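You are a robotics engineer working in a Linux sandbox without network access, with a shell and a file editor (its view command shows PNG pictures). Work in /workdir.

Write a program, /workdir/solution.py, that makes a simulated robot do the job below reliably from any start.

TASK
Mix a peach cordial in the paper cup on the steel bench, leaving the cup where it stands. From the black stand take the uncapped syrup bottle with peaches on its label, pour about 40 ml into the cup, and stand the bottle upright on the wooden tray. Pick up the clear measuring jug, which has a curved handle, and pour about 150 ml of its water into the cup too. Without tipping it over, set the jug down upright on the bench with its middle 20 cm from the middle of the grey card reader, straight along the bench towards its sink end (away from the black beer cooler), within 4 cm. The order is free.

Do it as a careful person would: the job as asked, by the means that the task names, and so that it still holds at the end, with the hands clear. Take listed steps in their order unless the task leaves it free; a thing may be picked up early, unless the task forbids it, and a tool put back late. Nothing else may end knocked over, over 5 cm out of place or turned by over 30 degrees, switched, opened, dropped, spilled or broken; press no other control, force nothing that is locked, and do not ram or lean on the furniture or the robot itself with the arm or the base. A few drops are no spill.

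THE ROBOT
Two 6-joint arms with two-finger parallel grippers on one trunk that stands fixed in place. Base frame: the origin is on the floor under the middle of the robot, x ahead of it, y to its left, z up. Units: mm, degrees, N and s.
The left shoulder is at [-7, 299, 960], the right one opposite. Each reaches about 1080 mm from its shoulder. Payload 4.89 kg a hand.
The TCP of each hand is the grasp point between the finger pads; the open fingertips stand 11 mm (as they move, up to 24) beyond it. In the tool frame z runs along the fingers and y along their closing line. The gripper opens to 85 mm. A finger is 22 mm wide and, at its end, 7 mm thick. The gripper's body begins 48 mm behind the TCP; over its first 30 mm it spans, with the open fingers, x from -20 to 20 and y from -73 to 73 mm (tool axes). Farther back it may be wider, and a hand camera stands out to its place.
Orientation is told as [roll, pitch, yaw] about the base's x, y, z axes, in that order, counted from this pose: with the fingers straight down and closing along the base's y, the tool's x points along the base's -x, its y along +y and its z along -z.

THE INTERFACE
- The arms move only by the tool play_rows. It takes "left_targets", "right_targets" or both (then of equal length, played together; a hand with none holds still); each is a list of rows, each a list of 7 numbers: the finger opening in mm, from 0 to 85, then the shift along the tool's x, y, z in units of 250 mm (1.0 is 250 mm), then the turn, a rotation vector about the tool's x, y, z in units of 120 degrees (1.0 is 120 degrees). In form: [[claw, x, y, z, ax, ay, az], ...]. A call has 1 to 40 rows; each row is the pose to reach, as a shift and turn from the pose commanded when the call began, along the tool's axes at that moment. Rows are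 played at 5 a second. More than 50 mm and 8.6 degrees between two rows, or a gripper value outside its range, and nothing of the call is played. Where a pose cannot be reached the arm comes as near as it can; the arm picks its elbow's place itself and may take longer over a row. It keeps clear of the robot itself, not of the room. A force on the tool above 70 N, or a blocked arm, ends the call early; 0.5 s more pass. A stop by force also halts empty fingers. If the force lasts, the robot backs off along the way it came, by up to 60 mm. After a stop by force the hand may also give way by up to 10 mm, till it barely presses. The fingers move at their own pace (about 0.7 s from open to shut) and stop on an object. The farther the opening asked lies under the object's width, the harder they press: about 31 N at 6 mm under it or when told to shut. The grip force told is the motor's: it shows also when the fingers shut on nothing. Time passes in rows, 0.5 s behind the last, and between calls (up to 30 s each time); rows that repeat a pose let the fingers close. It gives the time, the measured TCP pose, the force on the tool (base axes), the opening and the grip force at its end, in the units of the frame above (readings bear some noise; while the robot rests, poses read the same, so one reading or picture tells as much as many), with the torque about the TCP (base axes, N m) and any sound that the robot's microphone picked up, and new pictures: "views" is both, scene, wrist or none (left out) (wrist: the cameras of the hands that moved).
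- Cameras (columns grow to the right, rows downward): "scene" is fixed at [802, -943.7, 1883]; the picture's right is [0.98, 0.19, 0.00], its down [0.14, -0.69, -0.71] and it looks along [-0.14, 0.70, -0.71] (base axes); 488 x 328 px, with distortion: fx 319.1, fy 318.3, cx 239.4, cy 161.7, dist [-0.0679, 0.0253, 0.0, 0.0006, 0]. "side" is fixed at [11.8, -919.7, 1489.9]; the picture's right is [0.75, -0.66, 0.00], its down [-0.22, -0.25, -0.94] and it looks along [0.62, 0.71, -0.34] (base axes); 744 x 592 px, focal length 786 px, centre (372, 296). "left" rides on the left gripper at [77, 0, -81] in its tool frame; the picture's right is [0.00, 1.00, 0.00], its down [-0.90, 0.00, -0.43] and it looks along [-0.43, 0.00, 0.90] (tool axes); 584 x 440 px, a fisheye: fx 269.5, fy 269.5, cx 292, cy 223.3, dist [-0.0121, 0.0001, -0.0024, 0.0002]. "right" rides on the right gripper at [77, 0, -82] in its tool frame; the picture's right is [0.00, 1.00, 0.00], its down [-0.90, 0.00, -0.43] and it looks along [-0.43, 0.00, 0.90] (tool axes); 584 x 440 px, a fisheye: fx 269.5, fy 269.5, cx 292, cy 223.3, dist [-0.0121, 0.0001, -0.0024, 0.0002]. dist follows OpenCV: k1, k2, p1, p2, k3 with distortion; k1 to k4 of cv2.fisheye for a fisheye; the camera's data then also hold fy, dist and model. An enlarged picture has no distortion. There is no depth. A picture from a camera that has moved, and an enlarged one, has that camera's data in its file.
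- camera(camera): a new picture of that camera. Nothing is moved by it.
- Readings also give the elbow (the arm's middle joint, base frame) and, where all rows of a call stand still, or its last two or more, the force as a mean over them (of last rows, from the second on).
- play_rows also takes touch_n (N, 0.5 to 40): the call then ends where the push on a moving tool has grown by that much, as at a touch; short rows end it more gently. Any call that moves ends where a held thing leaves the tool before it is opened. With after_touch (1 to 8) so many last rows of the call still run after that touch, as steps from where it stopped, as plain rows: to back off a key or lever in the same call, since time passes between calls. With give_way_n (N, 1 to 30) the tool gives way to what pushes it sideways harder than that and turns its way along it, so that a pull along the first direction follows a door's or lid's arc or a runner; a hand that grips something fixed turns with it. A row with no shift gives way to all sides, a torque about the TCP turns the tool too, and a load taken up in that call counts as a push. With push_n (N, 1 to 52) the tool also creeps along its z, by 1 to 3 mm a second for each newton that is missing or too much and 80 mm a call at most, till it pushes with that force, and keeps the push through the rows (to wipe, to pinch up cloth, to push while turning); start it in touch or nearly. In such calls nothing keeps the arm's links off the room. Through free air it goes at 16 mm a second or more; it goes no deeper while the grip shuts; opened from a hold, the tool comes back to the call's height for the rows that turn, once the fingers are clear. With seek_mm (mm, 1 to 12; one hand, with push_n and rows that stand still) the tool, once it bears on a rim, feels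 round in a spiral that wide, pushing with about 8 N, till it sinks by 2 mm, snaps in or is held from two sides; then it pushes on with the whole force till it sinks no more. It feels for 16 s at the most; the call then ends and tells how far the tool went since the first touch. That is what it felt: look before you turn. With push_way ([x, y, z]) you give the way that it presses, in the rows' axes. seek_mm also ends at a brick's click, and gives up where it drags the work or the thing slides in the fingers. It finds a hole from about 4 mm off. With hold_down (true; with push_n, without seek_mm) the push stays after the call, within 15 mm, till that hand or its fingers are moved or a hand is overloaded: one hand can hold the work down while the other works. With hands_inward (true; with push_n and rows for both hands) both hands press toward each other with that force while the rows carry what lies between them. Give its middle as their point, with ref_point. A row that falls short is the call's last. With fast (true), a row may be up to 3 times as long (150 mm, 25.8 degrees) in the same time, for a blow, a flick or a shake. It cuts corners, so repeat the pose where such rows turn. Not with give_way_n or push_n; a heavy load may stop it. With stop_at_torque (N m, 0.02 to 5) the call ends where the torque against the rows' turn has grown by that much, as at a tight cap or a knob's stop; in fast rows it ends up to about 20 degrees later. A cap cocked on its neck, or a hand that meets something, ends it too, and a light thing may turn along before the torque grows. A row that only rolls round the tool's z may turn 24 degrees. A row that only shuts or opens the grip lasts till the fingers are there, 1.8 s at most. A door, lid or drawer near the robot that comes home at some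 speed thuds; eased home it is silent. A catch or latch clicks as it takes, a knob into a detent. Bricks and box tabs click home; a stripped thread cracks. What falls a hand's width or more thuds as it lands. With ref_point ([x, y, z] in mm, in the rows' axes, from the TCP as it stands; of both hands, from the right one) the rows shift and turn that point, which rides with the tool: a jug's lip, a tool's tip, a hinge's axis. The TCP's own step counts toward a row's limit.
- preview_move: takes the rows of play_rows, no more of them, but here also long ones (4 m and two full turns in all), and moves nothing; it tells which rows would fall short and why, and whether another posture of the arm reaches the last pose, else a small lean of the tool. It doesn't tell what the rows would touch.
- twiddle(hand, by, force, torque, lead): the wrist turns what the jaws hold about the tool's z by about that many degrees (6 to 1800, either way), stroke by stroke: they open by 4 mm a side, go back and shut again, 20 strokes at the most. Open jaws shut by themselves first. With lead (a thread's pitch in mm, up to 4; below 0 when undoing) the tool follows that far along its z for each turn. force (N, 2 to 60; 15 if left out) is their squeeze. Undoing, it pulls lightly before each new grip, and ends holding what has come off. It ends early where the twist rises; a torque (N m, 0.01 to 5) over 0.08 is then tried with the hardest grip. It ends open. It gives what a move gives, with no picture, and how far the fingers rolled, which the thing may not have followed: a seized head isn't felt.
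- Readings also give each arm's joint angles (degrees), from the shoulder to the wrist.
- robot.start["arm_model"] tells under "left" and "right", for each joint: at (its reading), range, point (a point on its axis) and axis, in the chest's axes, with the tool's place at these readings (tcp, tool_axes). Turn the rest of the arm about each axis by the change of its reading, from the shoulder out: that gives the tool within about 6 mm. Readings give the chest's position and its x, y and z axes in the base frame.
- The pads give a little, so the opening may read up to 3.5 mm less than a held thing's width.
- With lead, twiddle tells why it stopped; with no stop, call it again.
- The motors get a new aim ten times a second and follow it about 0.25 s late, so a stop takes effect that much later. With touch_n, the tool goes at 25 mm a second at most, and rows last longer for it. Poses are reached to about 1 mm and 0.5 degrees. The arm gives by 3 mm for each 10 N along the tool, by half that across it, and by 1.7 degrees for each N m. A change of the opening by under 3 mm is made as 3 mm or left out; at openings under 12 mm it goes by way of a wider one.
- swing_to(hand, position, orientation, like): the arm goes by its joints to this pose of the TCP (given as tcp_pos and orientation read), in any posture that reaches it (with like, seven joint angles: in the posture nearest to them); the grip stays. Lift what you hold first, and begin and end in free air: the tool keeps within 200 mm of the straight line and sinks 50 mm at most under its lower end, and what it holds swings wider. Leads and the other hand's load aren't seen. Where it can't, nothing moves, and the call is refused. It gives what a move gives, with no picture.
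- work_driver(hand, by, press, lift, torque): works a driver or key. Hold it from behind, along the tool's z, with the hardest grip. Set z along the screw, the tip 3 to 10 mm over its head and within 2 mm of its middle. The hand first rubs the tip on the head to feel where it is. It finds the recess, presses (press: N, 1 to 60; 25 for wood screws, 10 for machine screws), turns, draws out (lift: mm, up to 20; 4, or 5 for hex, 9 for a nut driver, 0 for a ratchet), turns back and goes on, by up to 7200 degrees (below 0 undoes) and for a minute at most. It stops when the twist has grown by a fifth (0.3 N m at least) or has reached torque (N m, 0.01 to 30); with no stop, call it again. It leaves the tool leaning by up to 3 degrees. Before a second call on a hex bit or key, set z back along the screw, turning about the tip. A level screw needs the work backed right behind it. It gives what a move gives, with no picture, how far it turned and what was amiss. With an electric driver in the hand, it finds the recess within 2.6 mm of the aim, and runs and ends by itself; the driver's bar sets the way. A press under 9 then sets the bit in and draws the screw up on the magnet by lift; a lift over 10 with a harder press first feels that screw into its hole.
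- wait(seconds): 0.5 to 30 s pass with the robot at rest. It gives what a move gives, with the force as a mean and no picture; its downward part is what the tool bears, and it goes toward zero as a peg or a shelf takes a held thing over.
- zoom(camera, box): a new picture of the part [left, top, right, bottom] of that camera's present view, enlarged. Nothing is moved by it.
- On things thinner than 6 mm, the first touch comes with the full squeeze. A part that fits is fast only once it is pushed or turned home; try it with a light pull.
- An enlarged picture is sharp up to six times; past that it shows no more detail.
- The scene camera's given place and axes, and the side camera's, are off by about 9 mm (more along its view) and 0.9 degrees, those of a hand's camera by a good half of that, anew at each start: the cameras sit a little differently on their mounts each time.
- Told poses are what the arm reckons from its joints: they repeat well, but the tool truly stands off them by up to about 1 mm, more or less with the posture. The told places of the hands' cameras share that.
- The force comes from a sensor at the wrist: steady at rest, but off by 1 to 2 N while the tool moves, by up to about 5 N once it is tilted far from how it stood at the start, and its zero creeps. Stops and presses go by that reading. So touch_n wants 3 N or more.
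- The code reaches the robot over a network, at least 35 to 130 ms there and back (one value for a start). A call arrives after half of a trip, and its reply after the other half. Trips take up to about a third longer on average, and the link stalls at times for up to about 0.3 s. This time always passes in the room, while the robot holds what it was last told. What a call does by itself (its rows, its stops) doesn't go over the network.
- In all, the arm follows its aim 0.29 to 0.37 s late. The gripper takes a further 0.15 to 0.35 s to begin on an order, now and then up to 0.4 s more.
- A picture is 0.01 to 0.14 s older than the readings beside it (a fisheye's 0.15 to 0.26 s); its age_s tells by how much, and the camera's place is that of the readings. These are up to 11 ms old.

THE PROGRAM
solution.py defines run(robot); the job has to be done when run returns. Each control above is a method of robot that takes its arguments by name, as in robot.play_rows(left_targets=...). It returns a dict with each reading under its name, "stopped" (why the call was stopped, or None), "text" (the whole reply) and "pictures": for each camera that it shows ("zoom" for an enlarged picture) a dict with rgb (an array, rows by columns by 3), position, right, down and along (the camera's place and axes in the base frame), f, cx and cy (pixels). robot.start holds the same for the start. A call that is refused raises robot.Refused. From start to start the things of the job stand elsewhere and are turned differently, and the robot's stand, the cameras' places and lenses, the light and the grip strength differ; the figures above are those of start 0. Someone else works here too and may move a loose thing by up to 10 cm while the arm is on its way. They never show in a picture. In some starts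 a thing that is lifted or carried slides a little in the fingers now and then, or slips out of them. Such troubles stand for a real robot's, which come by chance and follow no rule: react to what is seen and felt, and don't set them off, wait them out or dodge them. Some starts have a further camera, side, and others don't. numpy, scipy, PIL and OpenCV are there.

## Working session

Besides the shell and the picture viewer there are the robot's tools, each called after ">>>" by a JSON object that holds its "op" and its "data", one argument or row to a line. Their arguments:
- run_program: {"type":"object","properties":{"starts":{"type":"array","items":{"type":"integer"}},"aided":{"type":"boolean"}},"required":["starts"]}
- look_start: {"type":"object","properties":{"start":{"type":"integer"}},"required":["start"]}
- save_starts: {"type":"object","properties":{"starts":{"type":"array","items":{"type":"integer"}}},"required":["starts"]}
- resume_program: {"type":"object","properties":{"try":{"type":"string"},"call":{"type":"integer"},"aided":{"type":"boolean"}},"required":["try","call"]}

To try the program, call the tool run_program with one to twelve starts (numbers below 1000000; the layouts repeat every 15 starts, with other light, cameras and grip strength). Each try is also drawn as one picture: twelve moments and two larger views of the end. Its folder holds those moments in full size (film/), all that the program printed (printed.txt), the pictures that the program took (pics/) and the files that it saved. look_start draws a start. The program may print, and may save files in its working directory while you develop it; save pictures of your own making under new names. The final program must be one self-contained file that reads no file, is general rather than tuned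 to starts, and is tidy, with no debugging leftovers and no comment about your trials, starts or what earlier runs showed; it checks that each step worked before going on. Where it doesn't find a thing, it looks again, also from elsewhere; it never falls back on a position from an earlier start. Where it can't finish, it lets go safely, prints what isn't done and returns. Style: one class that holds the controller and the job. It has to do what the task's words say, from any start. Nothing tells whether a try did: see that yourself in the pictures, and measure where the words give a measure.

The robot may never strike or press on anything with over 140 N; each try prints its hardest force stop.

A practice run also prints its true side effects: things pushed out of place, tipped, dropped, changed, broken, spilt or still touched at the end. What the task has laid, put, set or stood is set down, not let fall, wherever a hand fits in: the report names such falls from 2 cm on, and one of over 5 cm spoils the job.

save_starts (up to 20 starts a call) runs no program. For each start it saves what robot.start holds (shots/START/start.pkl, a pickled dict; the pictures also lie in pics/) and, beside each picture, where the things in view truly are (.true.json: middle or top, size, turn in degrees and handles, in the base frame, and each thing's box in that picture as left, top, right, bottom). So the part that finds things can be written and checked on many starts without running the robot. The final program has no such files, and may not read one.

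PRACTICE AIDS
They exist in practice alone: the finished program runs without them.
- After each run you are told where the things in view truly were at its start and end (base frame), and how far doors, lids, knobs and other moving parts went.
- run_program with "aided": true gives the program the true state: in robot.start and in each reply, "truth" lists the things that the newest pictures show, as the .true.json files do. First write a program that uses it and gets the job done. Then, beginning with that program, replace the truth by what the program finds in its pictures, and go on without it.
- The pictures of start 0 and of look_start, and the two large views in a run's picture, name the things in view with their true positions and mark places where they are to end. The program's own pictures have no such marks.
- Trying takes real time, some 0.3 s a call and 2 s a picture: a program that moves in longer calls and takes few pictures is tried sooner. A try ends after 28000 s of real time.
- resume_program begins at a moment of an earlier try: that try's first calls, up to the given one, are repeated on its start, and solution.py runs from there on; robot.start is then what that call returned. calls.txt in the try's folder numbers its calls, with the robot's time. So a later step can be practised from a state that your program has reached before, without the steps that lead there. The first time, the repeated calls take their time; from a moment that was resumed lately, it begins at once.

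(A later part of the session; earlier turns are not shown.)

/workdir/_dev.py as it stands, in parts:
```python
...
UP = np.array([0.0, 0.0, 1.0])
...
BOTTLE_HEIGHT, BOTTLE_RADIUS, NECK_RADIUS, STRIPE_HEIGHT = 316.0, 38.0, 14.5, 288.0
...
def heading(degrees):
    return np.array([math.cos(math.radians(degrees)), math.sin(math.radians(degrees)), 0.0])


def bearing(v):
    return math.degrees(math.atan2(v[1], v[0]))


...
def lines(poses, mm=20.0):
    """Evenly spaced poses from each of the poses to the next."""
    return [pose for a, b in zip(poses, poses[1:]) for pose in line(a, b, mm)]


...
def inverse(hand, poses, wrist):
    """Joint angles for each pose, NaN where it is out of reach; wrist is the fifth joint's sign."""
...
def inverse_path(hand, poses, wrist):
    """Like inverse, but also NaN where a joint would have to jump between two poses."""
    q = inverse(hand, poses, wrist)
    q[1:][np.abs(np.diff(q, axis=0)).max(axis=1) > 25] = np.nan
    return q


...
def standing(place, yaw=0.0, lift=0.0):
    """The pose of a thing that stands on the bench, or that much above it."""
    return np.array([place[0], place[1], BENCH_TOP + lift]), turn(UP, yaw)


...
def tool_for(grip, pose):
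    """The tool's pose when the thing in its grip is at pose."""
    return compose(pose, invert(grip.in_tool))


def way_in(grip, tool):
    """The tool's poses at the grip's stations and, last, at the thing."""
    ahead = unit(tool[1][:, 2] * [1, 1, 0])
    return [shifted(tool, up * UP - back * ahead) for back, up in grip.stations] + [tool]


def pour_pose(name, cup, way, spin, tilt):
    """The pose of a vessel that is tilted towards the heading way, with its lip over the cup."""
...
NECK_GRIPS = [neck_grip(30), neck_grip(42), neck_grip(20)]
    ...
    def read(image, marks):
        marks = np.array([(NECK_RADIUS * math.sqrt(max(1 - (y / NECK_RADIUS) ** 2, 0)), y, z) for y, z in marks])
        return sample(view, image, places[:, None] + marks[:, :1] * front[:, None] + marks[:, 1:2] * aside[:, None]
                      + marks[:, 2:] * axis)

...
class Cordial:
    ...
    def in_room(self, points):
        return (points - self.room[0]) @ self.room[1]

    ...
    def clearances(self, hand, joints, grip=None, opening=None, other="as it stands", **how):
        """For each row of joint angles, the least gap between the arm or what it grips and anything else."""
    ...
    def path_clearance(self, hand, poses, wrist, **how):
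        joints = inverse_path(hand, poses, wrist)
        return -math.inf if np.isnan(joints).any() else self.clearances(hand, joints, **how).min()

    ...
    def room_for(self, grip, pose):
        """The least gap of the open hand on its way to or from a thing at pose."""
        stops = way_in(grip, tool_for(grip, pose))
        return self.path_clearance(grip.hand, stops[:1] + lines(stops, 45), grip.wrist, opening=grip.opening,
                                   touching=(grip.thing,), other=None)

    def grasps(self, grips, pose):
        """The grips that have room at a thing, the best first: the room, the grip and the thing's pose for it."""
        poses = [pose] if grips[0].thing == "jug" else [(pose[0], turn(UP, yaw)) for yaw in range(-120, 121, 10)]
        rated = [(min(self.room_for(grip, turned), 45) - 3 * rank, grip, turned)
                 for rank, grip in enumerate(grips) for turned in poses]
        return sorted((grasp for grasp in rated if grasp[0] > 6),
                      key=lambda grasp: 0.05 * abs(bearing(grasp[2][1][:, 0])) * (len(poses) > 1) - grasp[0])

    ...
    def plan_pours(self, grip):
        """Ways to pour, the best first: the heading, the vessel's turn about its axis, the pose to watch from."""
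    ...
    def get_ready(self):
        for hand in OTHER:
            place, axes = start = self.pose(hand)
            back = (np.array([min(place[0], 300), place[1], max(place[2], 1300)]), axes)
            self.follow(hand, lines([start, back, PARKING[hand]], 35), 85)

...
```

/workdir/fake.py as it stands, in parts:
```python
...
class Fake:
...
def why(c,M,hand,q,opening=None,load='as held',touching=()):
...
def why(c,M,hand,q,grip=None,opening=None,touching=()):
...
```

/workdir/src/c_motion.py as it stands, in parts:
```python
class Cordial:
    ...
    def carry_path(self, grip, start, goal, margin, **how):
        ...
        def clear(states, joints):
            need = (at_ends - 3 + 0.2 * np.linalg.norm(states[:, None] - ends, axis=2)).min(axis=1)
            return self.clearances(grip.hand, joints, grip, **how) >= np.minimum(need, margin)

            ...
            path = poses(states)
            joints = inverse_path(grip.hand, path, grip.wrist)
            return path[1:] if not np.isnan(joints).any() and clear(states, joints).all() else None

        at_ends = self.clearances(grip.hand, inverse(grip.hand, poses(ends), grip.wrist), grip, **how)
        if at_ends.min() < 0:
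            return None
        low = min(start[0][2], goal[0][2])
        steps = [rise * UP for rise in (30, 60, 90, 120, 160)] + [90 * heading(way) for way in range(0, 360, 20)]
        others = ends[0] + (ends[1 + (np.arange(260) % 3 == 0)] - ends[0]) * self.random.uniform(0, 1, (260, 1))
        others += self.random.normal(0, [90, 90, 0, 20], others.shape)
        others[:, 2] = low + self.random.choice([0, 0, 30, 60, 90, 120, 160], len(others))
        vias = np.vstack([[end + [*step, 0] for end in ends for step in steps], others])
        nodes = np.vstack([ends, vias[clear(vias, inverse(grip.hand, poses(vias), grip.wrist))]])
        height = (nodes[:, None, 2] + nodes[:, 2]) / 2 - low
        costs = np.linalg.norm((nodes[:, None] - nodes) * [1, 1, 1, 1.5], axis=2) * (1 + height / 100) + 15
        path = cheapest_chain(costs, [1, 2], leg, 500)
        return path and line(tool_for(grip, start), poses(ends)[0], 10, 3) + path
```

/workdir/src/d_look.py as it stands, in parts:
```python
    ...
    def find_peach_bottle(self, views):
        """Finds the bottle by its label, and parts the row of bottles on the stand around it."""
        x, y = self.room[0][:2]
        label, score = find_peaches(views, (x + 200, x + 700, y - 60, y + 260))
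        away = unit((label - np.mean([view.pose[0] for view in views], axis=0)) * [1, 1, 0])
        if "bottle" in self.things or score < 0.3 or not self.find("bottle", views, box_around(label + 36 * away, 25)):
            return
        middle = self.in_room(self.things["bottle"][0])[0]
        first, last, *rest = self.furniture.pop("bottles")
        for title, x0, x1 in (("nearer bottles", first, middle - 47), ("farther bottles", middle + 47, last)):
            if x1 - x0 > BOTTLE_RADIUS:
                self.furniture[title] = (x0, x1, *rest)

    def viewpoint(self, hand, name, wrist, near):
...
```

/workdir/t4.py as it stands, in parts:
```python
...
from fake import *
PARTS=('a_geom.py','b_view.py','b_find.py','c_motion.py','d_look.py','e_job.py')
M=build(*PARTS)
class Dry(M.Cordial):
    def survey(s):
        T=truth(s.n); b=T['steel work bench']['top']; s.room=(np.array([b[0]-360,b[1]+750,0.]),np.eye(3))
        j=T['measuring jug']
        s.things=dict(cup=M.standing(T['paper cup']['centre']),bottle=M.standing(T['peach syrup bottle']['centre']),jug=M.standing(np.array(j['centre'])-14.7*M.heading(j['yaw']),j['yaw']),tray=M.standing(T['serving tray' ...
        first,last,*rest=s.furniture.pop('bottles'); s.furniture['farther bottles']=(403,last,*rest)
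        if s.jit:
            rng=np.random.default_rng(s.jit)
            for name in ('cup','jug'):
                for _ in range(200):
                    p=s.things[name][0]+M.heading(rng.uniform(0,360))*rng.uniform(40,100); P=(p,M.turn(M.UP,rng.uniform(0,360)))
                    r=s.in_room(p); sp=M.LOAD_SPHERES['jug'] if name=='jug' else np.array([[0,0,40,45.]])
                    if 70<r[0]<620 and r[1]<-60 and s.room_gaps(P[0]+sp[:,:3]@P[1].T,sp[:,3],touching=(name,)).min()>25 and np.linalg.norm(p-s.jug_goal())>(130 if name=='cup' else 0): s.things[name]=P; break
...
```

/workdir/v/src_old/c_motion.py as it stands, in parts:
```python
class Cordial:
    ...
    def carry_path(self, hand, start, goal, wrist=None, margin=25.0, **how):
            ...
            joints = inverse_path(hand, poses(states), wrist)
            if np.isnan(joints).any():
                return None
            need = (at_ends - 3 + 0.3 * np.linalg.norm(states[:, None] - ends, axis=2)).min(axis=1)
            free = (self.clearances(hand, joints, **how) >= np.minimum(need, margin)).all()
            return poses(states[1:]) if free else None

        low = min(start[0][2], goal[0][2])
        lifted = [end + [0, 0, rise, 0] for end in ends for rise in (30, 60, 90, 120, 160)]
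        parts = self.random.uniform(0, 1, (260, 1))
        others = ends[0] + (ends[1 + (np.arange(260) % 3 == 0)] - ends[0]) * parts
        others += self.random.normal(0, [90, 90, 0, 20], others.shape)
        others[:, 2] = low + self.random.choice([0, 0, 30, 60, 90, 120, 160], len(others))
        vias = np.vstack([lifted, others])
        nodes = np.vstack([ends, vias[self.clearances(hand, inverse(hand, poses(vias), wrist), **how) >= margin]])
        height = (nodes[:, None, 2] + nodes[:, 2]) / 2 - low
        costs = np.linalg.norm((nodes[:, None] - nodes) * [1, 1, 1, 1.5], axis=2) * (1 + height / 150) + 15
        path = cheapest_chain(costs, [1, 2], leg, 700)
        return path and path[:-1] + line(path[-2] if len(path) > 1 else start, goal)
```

```bash
cd /workdir; python - <<'E'
def sub(f,a,b):
    s=open('/workdir/src/'+f).read(); assert s.count(a)==1,(f,a); open('/workdir/src/'+f,'w').write(s.replace(a,b))
sub('c_motion.py','''need = (at_ends - 3 + 0.2 * np.linalg.norm(states[:, None] - ends, axis=2)).min(axis=1)''','''need = (at_ends - 2 + 0.3 * np.maximum(np.linalg.norm(states[:, None] - ends, axis=2) - 40, 0)).min(axis=1)''')
sub('c_motion.py','''        steps = [rise * UP for rise in (30, 60, 90, 120, 160)] + [90 * heading(way) for way in range(0, 360, 20)]
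''','''        lifted = [end + [0, 0, rise, 0] for end in ends for rise in (30, 60, 90, 120, 160)]
        drawn_out = [ends[0] + [*(far * heading(way)), 0] for way in range(0, 360, 10) for far in (70, 110)]
''')
sub('c_motion.py','''np.vstack([[end + [*step, 0] for end in ends for step in steps], others])''','''np.vstack([lifted, drawn_out, others])''')
sub('c_motion.py','leg, 500)','leg, 300)')
sub('d_look.py','''        first, last, *rest = self.furniture.pop("bottles")
        for title, x0, x1 in (("nearer bottles", first, middle - 47), ("farther bottles", middle + 47, last)):
            if x1 - x0 > BOTTLE_RADIUS:
                self.furniture[title] = (x0, x1, *rest)
''','''        first, last, front, back, foot, top = self.furniture.pop("bottles")
        for side, x0, x1 in (("nearer", first, middle - 47), ("farther", middle + 47, last)):
            if x1 - x0 > BOTTLE_RADIUS:
                self.furniture[side + " bottles"] = (x0, x1, front, back, foot, top - 85)
                self.furniture[side + " necks"] = (x0 + 19, x1 - 19, front + 19, back - 19, foot, top)
''')
s=open('t4.py').read().replace("s.furniture['farther bottles']=(403,last,*rest)","s.furniture['farther bottles']=(403,680,102,185,900,1145); s.furniture['farther necks']=(422,660,121,166,900,1230)"); open('t4.py','w').write(s)
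E
cat > t3.py <<'E'
from t4 import *
for n in (0,3,6,9):
  f=Fake(n,M); c=Dry(f); c.n=n; c.log=[]; c.jit=0
  c.get_ready(); c.survey(); t=time.time(); G=c.grasps(M.NECK_GRIPS,c.things['bottle']); print([(round(a),round(M.bearing(p[1][:,0])),[g is x for x in M.NECK_GRIPS].index(True)) for a,g,p in G])
  for yaw in (20,30,40,50,60):
    g=M.NECK_GRIPS[0]; st=M.way_in(g,M.tool_for(g,M.standing(c.things['bottle'][0],yaw))); q=M.inverse('left',st[:1]+M.lines(st,45),1)
    if np.isnan(q).any(): print(yaw,'nan',q[:,0]); continue
    print(yaw,end=' '); why(c,M,'left',q,None,65,('bottle',))
E
timeout 500 python t3.py
```

```text
[(21, 40, 0), (20, 50, 0), (19, 40, 1), (19, 30, 0), (18, 50, 1), (18, 60, 0), (16, 60, 1), (15, 40, 2), (15, 70, 0), (13, 30, 2), (14, 50, 2), (12, 60, 2), (11, 70, 1), (9, 30, 1), (10, 70, 2), (7, 80, 0)]
20 [(-5, 'taps', (5, 17)), (11, 'cooler', (5, 39)), (14, 'cooler handle', (5, 37)), (30, 'farther bottles', (5, 32))] own 42
30 [(19, 'cooler', (5, 39)), (21, 'cooler handle', (5, 37)), (25, 'taps', (5, 17)), (28, 'farther bottles', (5, 32))] own 42
40 [(21, 'cooler', (5, 37)), (23, 'farther necks', (5, 32)), (26, 'farther bottles', (5, 32)), (27, 'cooler handle', (5, 37))] own 42
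50 [(20, 'farther necks', (5, 32)), (24, 'cooler', (5, 37)), (24, 'farther bottles', (5, 32)), (33, 'cooler handle', (5, 37))] own 42
60 [(18, 'farther necks', (5, 32)), (24, 'farther bottles', (5, 32)), (28, 'cooler', (5, 37)), (36, 'cooler handle', (5, 32))] own 42
[(21, 40, 0), (20, 50, 0), (19, 40, 1), (19, 30, 0), (18, 50, 1), (18, 60, 0), (16, 60, 1), (15, 40, 2), (14, 30, 1), (15, 70, 0), (13, 30, 2), (14, 50, 2), (12, 60, 2), (11, 70, 1), (10, 70, 2), (7, 80, 0)]
20 [(5, 'taps', (5, 17)), (11, 'cooler', (5, 39)), (14, 'cooler handle', (5, 37)), (30, 'farther bottles', (5, 32))] own 42
30 [(19, 'cooler', (5, 39)), (21, 'cooler handle', (5, 37)), (28, 'farther bottles', (5, 32)), (28, 'farther necks', (5, 32))] own 42
40 [(21, 'cooler', (5, 37)), (23, 'farther necks', (5, 32)), (26, 'farther bottles', (5, 32)), (27, 'cooler handle', (5, 37))] own 42
50 [(20, 'farther necks', (5, 32)), (24, 'cooler', (5, 37)), (24, 'farther bottles', (5, 32)), (33, 'cooler handle', (5, 37))] own 42
60 [(18, 'farther necks', (5, 32)), (24, 'farther bottles', (5, 32)), (28, 'cooler', (5, 37)), (36, 'cooler handle', (5, 32))] own 42
[(21, 40, 0), (20, 50, 0), (19, 40, 1), (19, 30, 0), (18, 50, 1), (18, 60, 0), (16, 60, 1), (15, 40, 2), (15, 70, 0), (13, 30, 2), (14, 50, 2), (12, 60, 2), (11, 70, 1), (10, 70, 2)]
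20 [(-10, 'taps', (5, 17)), (11, 'cooler', (5, 39)), (14, 'cooler handle', (5, 37)), (30, 'farther bottles', (5, 32))] own 42
30 [(19, 'cooler', (5, 39)), (20, 'taps', (5, 17)), (21, 'cooler handle', (5, 37)), (28, 'farther bottles', (5, 32))] own 42
40 [(21, 'cooler', (5, 37)), (23, 'farther necks', (5, 32)), (26, 'farther bottles', (5, 32)), (27, 'cooler handle', (5, 37))] own 42
50 [(20, 'farther necks', (5, 32)), (24, 'cooler', (5, 37)), (24, 'farther bottles', (5, 32)), (33, 'cooler handle', (5, 37))] own 42
60 [(18, 'farther necks', (5, 32)), (24, 'farther bottles', (5, 32)), (28, 'cooler', (5, 37)), (36, 'cooler handle', (5, 32))] own 42
[(21, 40, 0), (20, 50, 0), (19, 40, 1), (19, 30, 0), (18, 50, 1), (18, 60, 0), (16, 60, 1), (15, 40, 2), (15, 70, 0), (13, 30, 2), (14, 50, 2), (12, 60, 2), (11, 70, 1), (9, 30, 1), (10, 70, 2), (7, 80, 0)]
20 [(-5, 'taps', (5, 17)), (11, 'cooler', (5, 39)), (14, 'cooler handle', (5, 37)), (30, 'farther bottles', (5, 32))] own 42
30 [(19, 'cooler', (5, 39)), (21, 'cooler handle', (5, 37)), (25, 'taps', (5, 17)), (28, 'farther bottles', (5, 32))] own 42
40 [(21, 'cooler', (5, 37)), (23, 'farther necks', (5, 32)), (26, 'farther bottles', (5, 32)), (27, 'cooler handle', (5, 37))] own 42
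50 [(20, 'farther necks', (5, 32)), (24, 'cooler', (5, 37)), (24, 'farther bottles', (5, 32)), (33, 'cooler handle', (5, 37))] own 42
60 [(18, 'farther necks', (5, 32)), (24, 'farther bottles', (5, 32)), (28, 'cooler', (5, 37)), (36, 'cooler handle', (5, 32))] own 42
```

```bash
cd /workdir; export OMP_NUM_THREADS=1 OPENBLAS_NUM_THREADS=1; (timeout 560 python t4.py 0 0 1 2 3 4 5 6 7 > v/o1.txt 2>&1 &) ; sleep 3; timeout 550 python t4.py 0 8 9 10 11 12 13 14 > v/o2.txt 2>&1; cat v/o1.txt v/o2.txt | cut -c1-330
```

```text
== 0
stand bottle on tray: there is no way to set the bottle down
stand bottle on tray: there is no way to set the bottle down
stand bottle on tray: there is no way to set the bottle down
stand bottle on tray: there is no way to set the bottle down
stand bottle on tray: there is no way to set the bottle down
stand bottle on tray: there is no way to set the bottle down
Not done: stand bottle on tray, add water, stand jug by reader, clear hands
    447 rows 242 s carry25z30 | put bottle [500. 160.] 40 room 171 | carry19z30 | way 340,90 | put bottle [500. 160.] 60 room 89 | put bottle [500. 160.] 0 room 69
== 1
add syrup: there is no way to pour from the bottle
add syrup: there is no way to pour from the bottle
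add syrup: there is no way to pour from the bottle
add syrup: there is no way to pour from the bottle
add syrup: there is no way to pour from the bottle
add syrup: there is no way to pour from the bottle
Not done: add syrup, stand bottle on tray, add water, stand jug by reader, clear hands
    388 rows 8 s carry25z30 | put bottle [500. 160.] 40 room 171 | put bottle [500. 160.] 0 room 69 | put bottle [500. 160.] 0 room 69
== 2
Traceback (most recent call last):
  File "/workdir/t4.py", line 43, in <module>
    f=Fake(n,M); c=Dry(f); c.n=n; c.log=[]; c.jit=jit and jit*100+n; t=time.time(); print('==',n); c.run(); print('   ',f.rows,'rows',round(time.time()-t),'s',' | '.join(c.log),flush=True)
                                                                                                   ~~~~~^^
  File "/workdir/_dev.py", line 1515, in run
    while steps and self.attempt(steps[0]):
                    ~~~~~~~~~~~~^^^^^^^^^^
  File "/workdir/_dev.py", line 1506, in attempt
    step()
    ~~~~^^
  File "/workdir/_dev.py", line 1452, in add_syrup
    self.fetch_bottle()
    ~~~~~~~~~~~~~~~~~^^
  File "/workdir/_dev.py", line 1326, in fetch_bottle
    self.pick([BODY_GRIP])
    ~~~~~~~~~^^^^^^^^^^^^^
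  File "/workdir/_dev.py", line 1249, in pick
    self.follow(hand, line(self.pose(hand), shifted(self.pose(hand), LIFT * UP), 8))
    ~~~~~~~~~~~^^^^^^^^^^^^^^^^^^^^^^^^^^^^^^^^^^^^^^^^^^^^^^^^^^^^^^^^^^^^^^^^^^^^^
  File "/workdir/t4.py", line 35, in follow
    super().follow(h,poses,*a,**k)
    ~~~~~~~~~~~~~~^^^^^^^^^^^^^^^^
  File "/workdir/_dev.py", line 909, in follow
    stopped = self.play(hand, poses, opening, **options)
  File "/workdir/_dev.py", line 901, in play
    reply = self.note(self.robot.play_rows(**{hand + "_targets": rows}, **options))
                      ~~~~~~~~~~~~~~~~~~~~^^^^^^^^^^^^^^^^^^^^^^^^^^^^^^^^^^^^^^^^
  File "/workdir/fake.py", line 27, in play_rows
    assert not np.isnan(q).any(),('unreachable',h,P,s.q[h])
           ^^^^^^^^^^^^^^^^^^^^^
AssertionError: ('unreachable', 'right', (array([ 769. ,  257.2, 1055. ]), array([[ 0. ,  0.9,  0.3],
       [ 0.1, -0.3,  0.9],
       [ 1. ,  0. , -0.1]])), array([ 25.8,  67.5,  14.3, -19.4, -46.3,  -7.7]))
== 8
add syrup: there is no way to pour from the bottle
add syrup: there is no way to pour from the bottle
add syrup: there is no way to pour from the bottle
add syrup: there is no way to pour from the bottle
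add syrup: there is no way to pour from the bottle
add syrup: there is no way to pour from the bottle
Not done: add syrup, stand bottle on tray, add water, stand jug by reader, clear hands
    351 rows 15 s carry24z30 | put bottle [765.  70.] 40 room 136 | put bottle [765.  70.] 0 room 63 | put bottle [765.  70.] 0 room 63
== 9
add syrup: there is no way to pour from the bottle
add syrup: there is no way to pour from the bottle
stand bottle on tray: there is no way to set the bottle down
stand bottle on tray: there is no way to set the bottle down
stand bottle on tray: there is no way to set the bottle down
stand bottle on tray: there is no way to set the bottle down
stand bottle on tray: there is no way to set the bottle down
stand bottle on tray: there is no way to set the bottle down
Not done: stand bottle on tray, add water, stand jug by reader, clear hands
    513 rows 252 s carry30z30 | put bottle [950. -20.] 0 room 112 | carry47z30 | way 10,90 | carry13z30 | put bottle [500. -20.] 60 room 89 | put bottle [500. -20.] 0 room 91
== 10
add syrup: there is no way to pour from the bottle
add syrup: there is no way to pour from the bottle
add syrup: there is no way to pour from the bottle
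add syrup: there is no way to pour from the bottle
add syrup: there is no way to pour from the bottle
add syrup: there is no way to pour from the bottle
Not done: add syrup, stand bottle on tray, add water, stand jug by reader, clear hands
    500 rows 18 s carry19z30 | put bottle [485. 210.] 40 room 111 | carry24z30 | put bottle [485. 210.] 100 room 40 | carry24z30 | put bottle [485. 210.] 100 room 40
== 11
stand bottle on tray: there is no way to set the bottle down
stand bottle on tray: there is no way to set the bottle down
stand bottle on tray: there is no way to set the bottle down
stand bottle on tray: there is no way to set the bottle down
stand bottle on tray: there is no way to set the bottle down
stand bottle on tray: there is no way to set the bottle down
Not done: stand bottle on tray, add water, stand jug by reader, clear hands
    460 rows 197 s carry16z30 | put bottle [815. 160.] 40 room 139 | carry29z30 | way 70,-90 | put bottle [500. -65.] 0 room 91 | put bottle [500. -65.] 0 room 91
```

```bash
cd /workdir; cat > t3.py <<'E'
from t4 import *
g=M.BODY_GRIP
for n in range(15):
  f=Fake(n,M); c=Dry(f); c.n=n; c.log=[]; c.jit=0
  c.get_ready(); c.survey(); T=c.things['tray']; del c.things['bottle']
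  print(n,'tray',T[0][:2],'room',c.in_room(T[0])[:2],[(y,round(max(c.room_for(g,M.standing(T[0],y,9)),-99)),round(max(-99,c.path_clearance('right',[M.tool_for(g,M.standing(T[0],y,9))],-1,grip=g)))) for y in range(-100,101,10) if c.room_for(g,M.standing(T[0],y,9))>-99])
  if n in(0,11):
    q=M.inverse('right',[M.tool_for(g,M.standing(T[0],0,9))],-1); print(q); why(c,M,'right',q,g)
  ok=[]
  for way in range(0,360,10):
    for spin in (90,-90):
      q=M.inverse_path('right',[M.tool_for(g,M.pour_pose('bottle',c.things['cup'],way,spin,t)) for t in np.linspace(0,112,22)],-1)
      if not np.isnan(q).any(): ok.append((way,spin,round(c.clearances('right',q,g,other=None,touching=('cup',)).min()),round(c.clearances('right',q,g,other=None).min())))
  print('    cup',c.things['cup'][0][:2],ok,len(c.plan_pours(g)))
E
timeout 500 python t3.py | cut -c1-600
```

```text
0 tray [ 960. -475.] room [ 550. -715.] [(-50, 52, 52), (-40, 52, 52), (-30, 49, 49), (-20, 47, 47), (-10, 46, 46), (0, 46, 46), (10, 46, 46), (20, 47, 47), (30, 49, 49), (40, 52, 52)]
[[-16.5  41.3  63.1   6.1 -73.7  -2.4]]
[(46, 'tray', (0, 29)), (98, 'bench', (0, 29)), (120, 'wall', (0, 42)), (140, 'plate', (0, 27))] own 42
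    cup [699. 121.] [(0, 90, -33, -33), (20, 90, -65, -65), (30, 90, -44, -44), (40, 90, -44, -44), (70, -90, -33, -33), (80, -90, -23, -23), (90, -90, -16, -16), (100, -90, -20, -20), (110, -90, -22, -22), (120, -90, -33, -33), (130, -90, -55, -55), (140, -90, -31, -31), (150, -90, -22, -22), (160, -90, 24, 16), (280, 90, -37, -37), (290, 90, 7, 7), (300, 90, 39, 16), (310, 90, 42, 16), (320, 90, 42, 16), (330, 90, 36, 16), (340, 90, 31, 16), (350, 90, 12, 12)] 6
1 tray [ 926. -500.] room [ 516. -740.] [(-50, 52, 52), (-40, 52, 52), (-30, 51, 51), (-20, 36, 41), (-10, 40, 42), (0, 41, 41), (10, 42, 42), (20, 46, 46), (30, 51, 51), (40, 52, 52)]
    cup [690. 108.] [(0, 90, 18, 16), (20, 90, -44, -44), (30, 90, -44, -44), (40, 90, -44, -44), (50, 90, -44, -44), (70, -90, -25, -25), (80, -90, -23, -23), (90, -90, -14, -14), (100, -90, -7, -7), (110, -90, 13, 13), (120, -90, 18, 16), (130, -90, 32, 16), (140, -90, 42, 16), (150, -90, 42, 16), (160, -90, 42, 16), (270, 90, -60, -60), (280, 90, -25, -25), (290, 90, 20, 16), (300, 90, 42, 16), (310, 90, 42, 16), (320, 90, 42, 16), (330, 90, 42, 16), (340, 90, 29, 16), (350, 90, 18, 16)] 9
2 tray [ 998. -336.] room [ 588. -676.] [(-30, 49, 49), (-20, 47, 47), (-10, 46, 46), (0, 31, 32), (10, 42, 44), (20, 47, 47), (30, 48, 48), (40, 52, 52)]
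    cup [573.  78.] [(0, 90, 38, 16), (20, 90, -102, -102), (20, -90, -61, -61), (30, 90, -101, -101), (30, -90, -39, -39), (40, 90, -95, -95), (40, -90, -24, -24), (50, 90, -68, -68), (70, -90, -16, -16), (80, -90, -25, -25), (90, -90, -25, -25), (100, -90, -25, -25), (110, -90, -25, -25), (120, -90, -25, -25), (130, -90, -25, -25), (140, -90, -25, -25), (150, -90, -5, -5), (160, -90, 6, 6), (170, -90, 24, 16), (180, -90, 42, 16), (260, 90, 42, 16), (270, 90, 42, 16), (280, 90, 42, 16), (290, 90, 42, 16), (300, 90, 42, 16), (310, 90, 42, 16), (320, 90, 42, 16), (330, 90, 43, 16), (340, 90, 44
3 tray [ 987. -404.] room [ 577. -694.] [(-40, 55, 55), (-30, 50, 50), (-20, 47, 47), (-10, 46, 46), (0, 46, 46), (10, 46, 46), (20, 47, 47), (30, 48, 48), (40, 51, 51)]
    cup [552. 240.] [(0, 90, 48, 16), (10, 90, 44, 16), (30, 90, -44, -44), (40, 90, -63, -63), (50, 90, -78, -78), (50, -90, -44, -44), (60, 90, -71, -71), (80, -90, 42, 16), (90, -90, 19, 16), (100, -90, -5, -5), (110, -90, -5, -5), (120, -90, -5, -5), (130, -90, -5, -5), (140, -90, 24, 16), (150, -90, 29, 16), (160, -90, 19, 16), (170, -90, 18, 16), (180, -90, 18, 16), (290, 90, -6, -6), (300, 90, 41, 16), (310, 90, 42, 16), (320, 90, 42, 16), (330, 90, 42, 16), (340, 90, 46, 16), (350, 90, 50, 16)] 11
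4 tray [ 960. -475.] room [ 550. -715.] [(-50, 52, 52), (-40, 46, 46), (-30, 21, 21), (-20, 15, 15), (-10, 30, 30), (0, 46, 46), (10, 46, 46), (20, 47, 47), (30, 49, 49), (40, 52, 52)]
    cup [701. 148.] [(0, 90, 30, 16), (20, 90, -50, -50), (30, 90, -66, -66), (40, 90, -70, -70), (70, -90, 42, 16), (80, -90, 42, 16), (90, -90, 42, 16), (100, -90, 42, 16), (110, -90, 34, 16), (120, -90, 27, 16), (130, -90, 1, 1), (140, -90, -5, -5), (150, -90, -5, -5), (160, -90, -5, -5), (280, 90, -42, -42), (290, 90, -7, -7), (300, 90, 12, 12), (310, 90, 40, 16), (320, 90, 42, 16), (330, 90, 42, 16), (340, 90, 42, 16), (350, 90, 42, 16)] 12
5 tray [ 966. -410.] room [ 556. -650.] [(-40, 52, 52), (-30, 49, 49), (-20, 47, 47), (-10, 46, 46), (0, 46, 46), (10, 46, 46), (20, 47, 47), (30, 49, 49), (40, 52, 52)]
    cup [586. 190.] [(0, 90, 30, 16), (10, 90, 18, 16), (30, 90, -44, -44), (40, 90, -44, -44), (40, -90, -44, -44), (50, 90, -44, -44), (60, 90, -44, -44), (80, -90, -9, -9), (90, -90, -14, -14), (100, -90, -14, -14), (110, -90, -12, -12), (120, -90, -12, -12), (130, -90, -10, -10), (140, -90, 14, 14), (150, -90, 23, 16), (160, -90, 35, 16), (170, -90, 42, 16), (180, -90, 42, 16), (280, 90, -59, -59), (290, 90, -36, -36), (300, 90, 12, 12), (310, 90, 42, 16), (320, 90, 42, 16), (330, 90, 42, 16), (340, 90, 42, 16), (350, 90, 42, 16)] 10
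6 tray [ 917. -541.] room [ 507. -731.] [(-60, 47, 47), (-50, 49, 49), (-40, 52, 52), (-30, 52, 52), (-20, 51, 51), (-10, 46, 46), (0, 42, 42), (10, 41, 41), (20, 42, 42), (30, 46, 46)]
    cup [538. 152.] [(0, 90, 42, 16), (10, 90, 23, 16), (30, 90, -88, -88), (30, -90, -52, -52), (40, 90, -80, -80), (40, -90, -44, -44), (50, 90, -44, -44), (80, -90, -17, -17), (90, -90, -49, -49), (100, -90, -48, -48), (110, -90, -6, -6), (120, -90, -3, -3), (130, -90, -3, -3), (140, -90, -32, -32), (150, -90, -64, -64), (160, -90, -59, -59), (170, -90, -16, -16), (180, -90, 1, 1), (190, -90, 17, 16), (270, 90, -71, -71), (280, 90, -41, -41), (290, 90, 3, 3), (300, 90, 42, 16), (310, 90, 42, 16), (320, 90, 42, 16), (330, 90, 42, 16), (340, 90, 44, 16), (350, 90, 53, 16)] 8
7 tray [ 960. -525.] room [ 550. -715.] [(-50, 52, 52), (-40, 52, 52), (-30, 49, 49), (-20, 25, 25), (-10, 1, 1), (0, 8, 8), (10, 28, 28), (20, 47, 47), (30, 49, 49)]
    cup [531. 121.] [(0, 90, 57, 16), (10, 90, 51, 16), (20, -90, -66, -66), (30, 90, -44, -44), (30, -90, -47, -47), (40, 90, -44, -44), (40, -90, -44, -44), (50, 90, -44, -44), (80, -90, 42, 16), (90, -90, 42, 16), (100, -90, 42, 16), (110, -90, 42, 16), (120, -90, 42, 16), (130, -90, 32, 16), (140, -90, -4, -4), (150, -90, -5, -5), (160, -90, -5, -5), (170, -90, -5, -5), (180, -90, 12, 12), (190, -90, 27, 16), (260, 90, -40, -40), (270, 90, -42, -42), (280, 90, -27, -27), (290, 90, 20, 16), (300, 90, 42, 16), (310, 90, 42, 16), (320, 90, 42, 16), (330, 90, 44, 16), (340, 90, 53, 16), (350, 
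8 tray [ 925. -469.] room [ 565. -709.] [(-50, 53, 53), (-40, 51, 51), (-30, 48, 48), (-20, 27, 27), (-10, 0, 0), (0, -10, -10), (10, -5, -5), (20, 17, 17), (30, 50, 50), (40, 54, 54)]
    cup [433. -50.] [(20, 90, -44, -44), (20, -90, -26, -26), (30, 90, -44, -44), (30, -90, -44, -44), (40, -90, -30, -30), (70, -90, 46, 16), (80, -90, 42, 16), (90, -90, 42, 16), (100, -90, 42, 16), (110, -90, 32, 16), (120, -90, 31, 16), (130, -90, 42, 16), (140, -90, 42, 16), (150, -90, 42, 16), (160, -90, 42, 16), (170, -90, 19, 16), (250, 90, -3, -3), (260, 90, 17, 16), (270, 90, 42, 16), (280, 90, 42, 16), (290, 90, 46, 16), (300, 90, 57, 16), (310, 90, 69, 16), (320, 90, 81, 16), (330, 90, 90, 16), (340, 90, 96, 16), (350, 90, 97, 16)] 19
9 tray [ 934. -456.] room [ 524. -696.] [(-50, 52, 52), (-40, 22, 22), (-30, 1, 1), (-20, -1, -1), (-10, 2, 2), (0, 15, 15), (10, 47, 47), (20, 51, 51), (30, 52, 52), (40, 52, 52)]
    cup [568. 183.] [(0, 90, 43, 16), (10, 90, 42, 16), (30, 90, -46, -46), (40, 90, -44, -44), (40, -90, -44, -44), (50, 90, -44, -44), (60, 90, -44, -44), (80, -90, 42, 16), (90, -90, 41, 16), (100, -90, 14, 14), (110, -90, -3, -3), (120, -90, -4, -4), (130, -90, -9, -9), (140, -90, -12, -12), (150, -90, -12, -12), (160, -90, -12, -12), (170, -90, -11, -11), (180, -90, -9, -9), (280, 90, -52, -52), (290, 90, -18, -18), (300, 90, 31, 16), (310, 90, 42, 16), (320, 90, 42, 16), (330, 90, 43, 16), (340, 90, 45, 16), (350, 90, 45, 16)] 10
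10 tray [ 813. -360.] room [ 553. -650.] [(-50, 52, 52), (-40, 52, 52), (-30, 24, 24), (-20, -2, -2), (-10, -14, -14), (0, -14, -14), (10, -14, -14), (20, -4, -4), (30, 27, 27), (40, 53, 53), (70, -33, -14), (80, -70, -24)]
    cup [373.  69.] [(0, 90, 62, 16), (10, 90, 54, 16), (30, 90, -44, -44), (30, -90, -40, -40), (40, 90, -63, -63), (40, -90, -38, -38), (50, 90, -74, -74), (50, -90, -37, -37), (90, -90, 42, 16), (100, -90, 42, 16), (110, -90, 28, 16), (120, -90, 28, 16), (130, -90, 42, 16), (140, -90, 42, 16), (150, -90, 42, 16), (160, -90, 32, 16), (170, -90, 9, 9), (180, -90, -5, -5), (190, -90, -5, -5), (270, 90, 32, 16), (280, 90, 42, 16), (290, 90, 42, 16), (300, 90, 44, 16), (310, 90, 48, 16), (320, 90, 55, 16), (330, 90, 62, 16), (340, 90, 66, 16), (350, 90, 66, 16)] 19
11 tray [ 960. -475.] room [ 550. -715.] [(-50, 52, 52), (-40, 52, 52), (-30, 49, 49), (-20, 47, 47), (-10, 23, 23), (0, 14, 14), (10, 35, 35), (20, 47, 47), (30, 49, 49), (40, 52, 52)]
[[-16.5  41.3  63.1   6.1 -73.7  -2.4]]
[(14, 'jug', (0, 28)), (46, 'tray', (0, 29)), (98, 'bench', (0, 29)), (120, 'wall', (0, 42))] own 42
    cup [616.  80.] [(0, 90, 42, 16), (20, 90, -64, -64), (20, -90, -58, -58), (30, 90, -78, -78), (30, -90, -32, -32), (40, 90, -86, -86), (40, -90, -24, -24), (50, 90, -59, -59), (70, -90, 31, 16), (80, -90, -4, -4), (90, -90, -5, -5), (100, -90, -5, -5), (110, -90, -5, -5), (120, -90, 22, 16), (130, -90, 27, 16), (140, -90, 19, 16), (150, -90, 18, 16), (160, -90, 18, 16), (170, -90, 18, 16), (180, -90, 40, 16), (260, 90, -32, -32), (270, 90, 2, 2), (280, 90, 42, 16), (290, 90, 42, 16), (300, 90, 42, 16), (310, 90, 42, 16), (320, 90, 42, 16), (330, 90, 42, 16), (340, 90, 42, 16), (350, 90, 4
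12 tray [ 884. -513.] room [ 474. -703.] [(-60, 51, 51), (-50, 52, 52), (-40, 46, 46), (-30, 19, 19), (-20, 21, 21), (-10, 44, 46), (0, 46, 46), (10, 46, 46), (20, 47, 47), (30, 49, 49), (40, 52, 52)]
    cup [724.  96.] [(0, 90, 18, 16), (20, 90, -44, -44), (30, 90, -44, -44), (40, 90, -47, -47), (70, -90, -25, -25), (80, -90, -16, -16), (90, -90, -6, -6), (100, -90, 18, 16), (110, -90, 18, 16), (120, -90, 24, 16), (130, -90, 42, 16), (140, -90, 42, 16), (150, -90, 42, 16), (160, -90, 27, 16), (270, 90, -34, -34), (280, 90, -62, -62), (290, 90, -25, -25), (300, 90, 14, 14), (310, 90, 42, 16), (320, 90, 42, 16), (330, 90, 40, 16), (340, 90, 18, 16), (350, 90, 18, 16)] 8
13 tray [ 926. -366.] room [ 516. -656.] [(-50, 40, 40), (-40, 6, 6), (-30, -12, -12), (-20, -14, -14), (-10, -4, -4), (0, 0, 0), (10, 28, 28), (20, 46, 46), (30, 47, 47), (40, 50, 50), (50, 55, 55)]
    cup [595. 246.] [(0, 90, 42, 16), (10, 90, 42, 16), (30, 90, -56, -56), (40, 90, -53, -53), (50, 90, -56, -56), (80, -90, 42, 16), (90, -90, 39, 16), (100, -90, 17, 16), (110, -90, -3, -3), (120, -90, -14, -14), (130, -90, -14, -14), (140, -90, -14, -14), (150, -90, -14, -14), (160, -90, -14, -14), (170, -90, -12, -12), (290, 90, -42, -42), (300, 90, 1, 1), (310, 90, 42, 16), (320, 90, 42, 16), (330, 90, 42, 16), (340, 90, 42, 16), (350, 90, 42, 16)] 9
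14 tray [ 910. -425.] room [ 550. -715.] [(-50, 52, 52), (-40, 36, 40), (-30, 37, 40), (-20, 47, 47), (-10, 46, 46), (0, 46, 46), (10, 46, 46), (20, 47, 47), (30, 49, 49), (40, 52, 52)]
    cup [461.  98.] [(0, 90, 64, 16), (10, 90, 20, 16), (30, 90, -77, -77), (30, -90, -56, -56), (40, 90, -88, -88), (40, -90, -41, -41), (50, 90, -105, -105), (50, -90, -25, -25), (80, -90, -8, -8), (90, -90, -30, -30), (100, -90, -49, -49), (110, -90, -57, -57), (120, -90, -32, -32), (130, -90, -20, -20), (140, -90, -12, -12), (150, -90, -51, -51), (160, -90, -60, -60), (170, -90, -66, -66), (180, -90, -41, -41), (190, -90, 9, 9), (260, 90, 42, 16), (270, 90, 42, 16), (280, 90, 42, 16), (290, 90, 42, 16), (300, 90, 46, 16), (310, 90, 53, 16), (320, 90, 62, 16), (330, 90, 69, 16), (340, 90, 7
```

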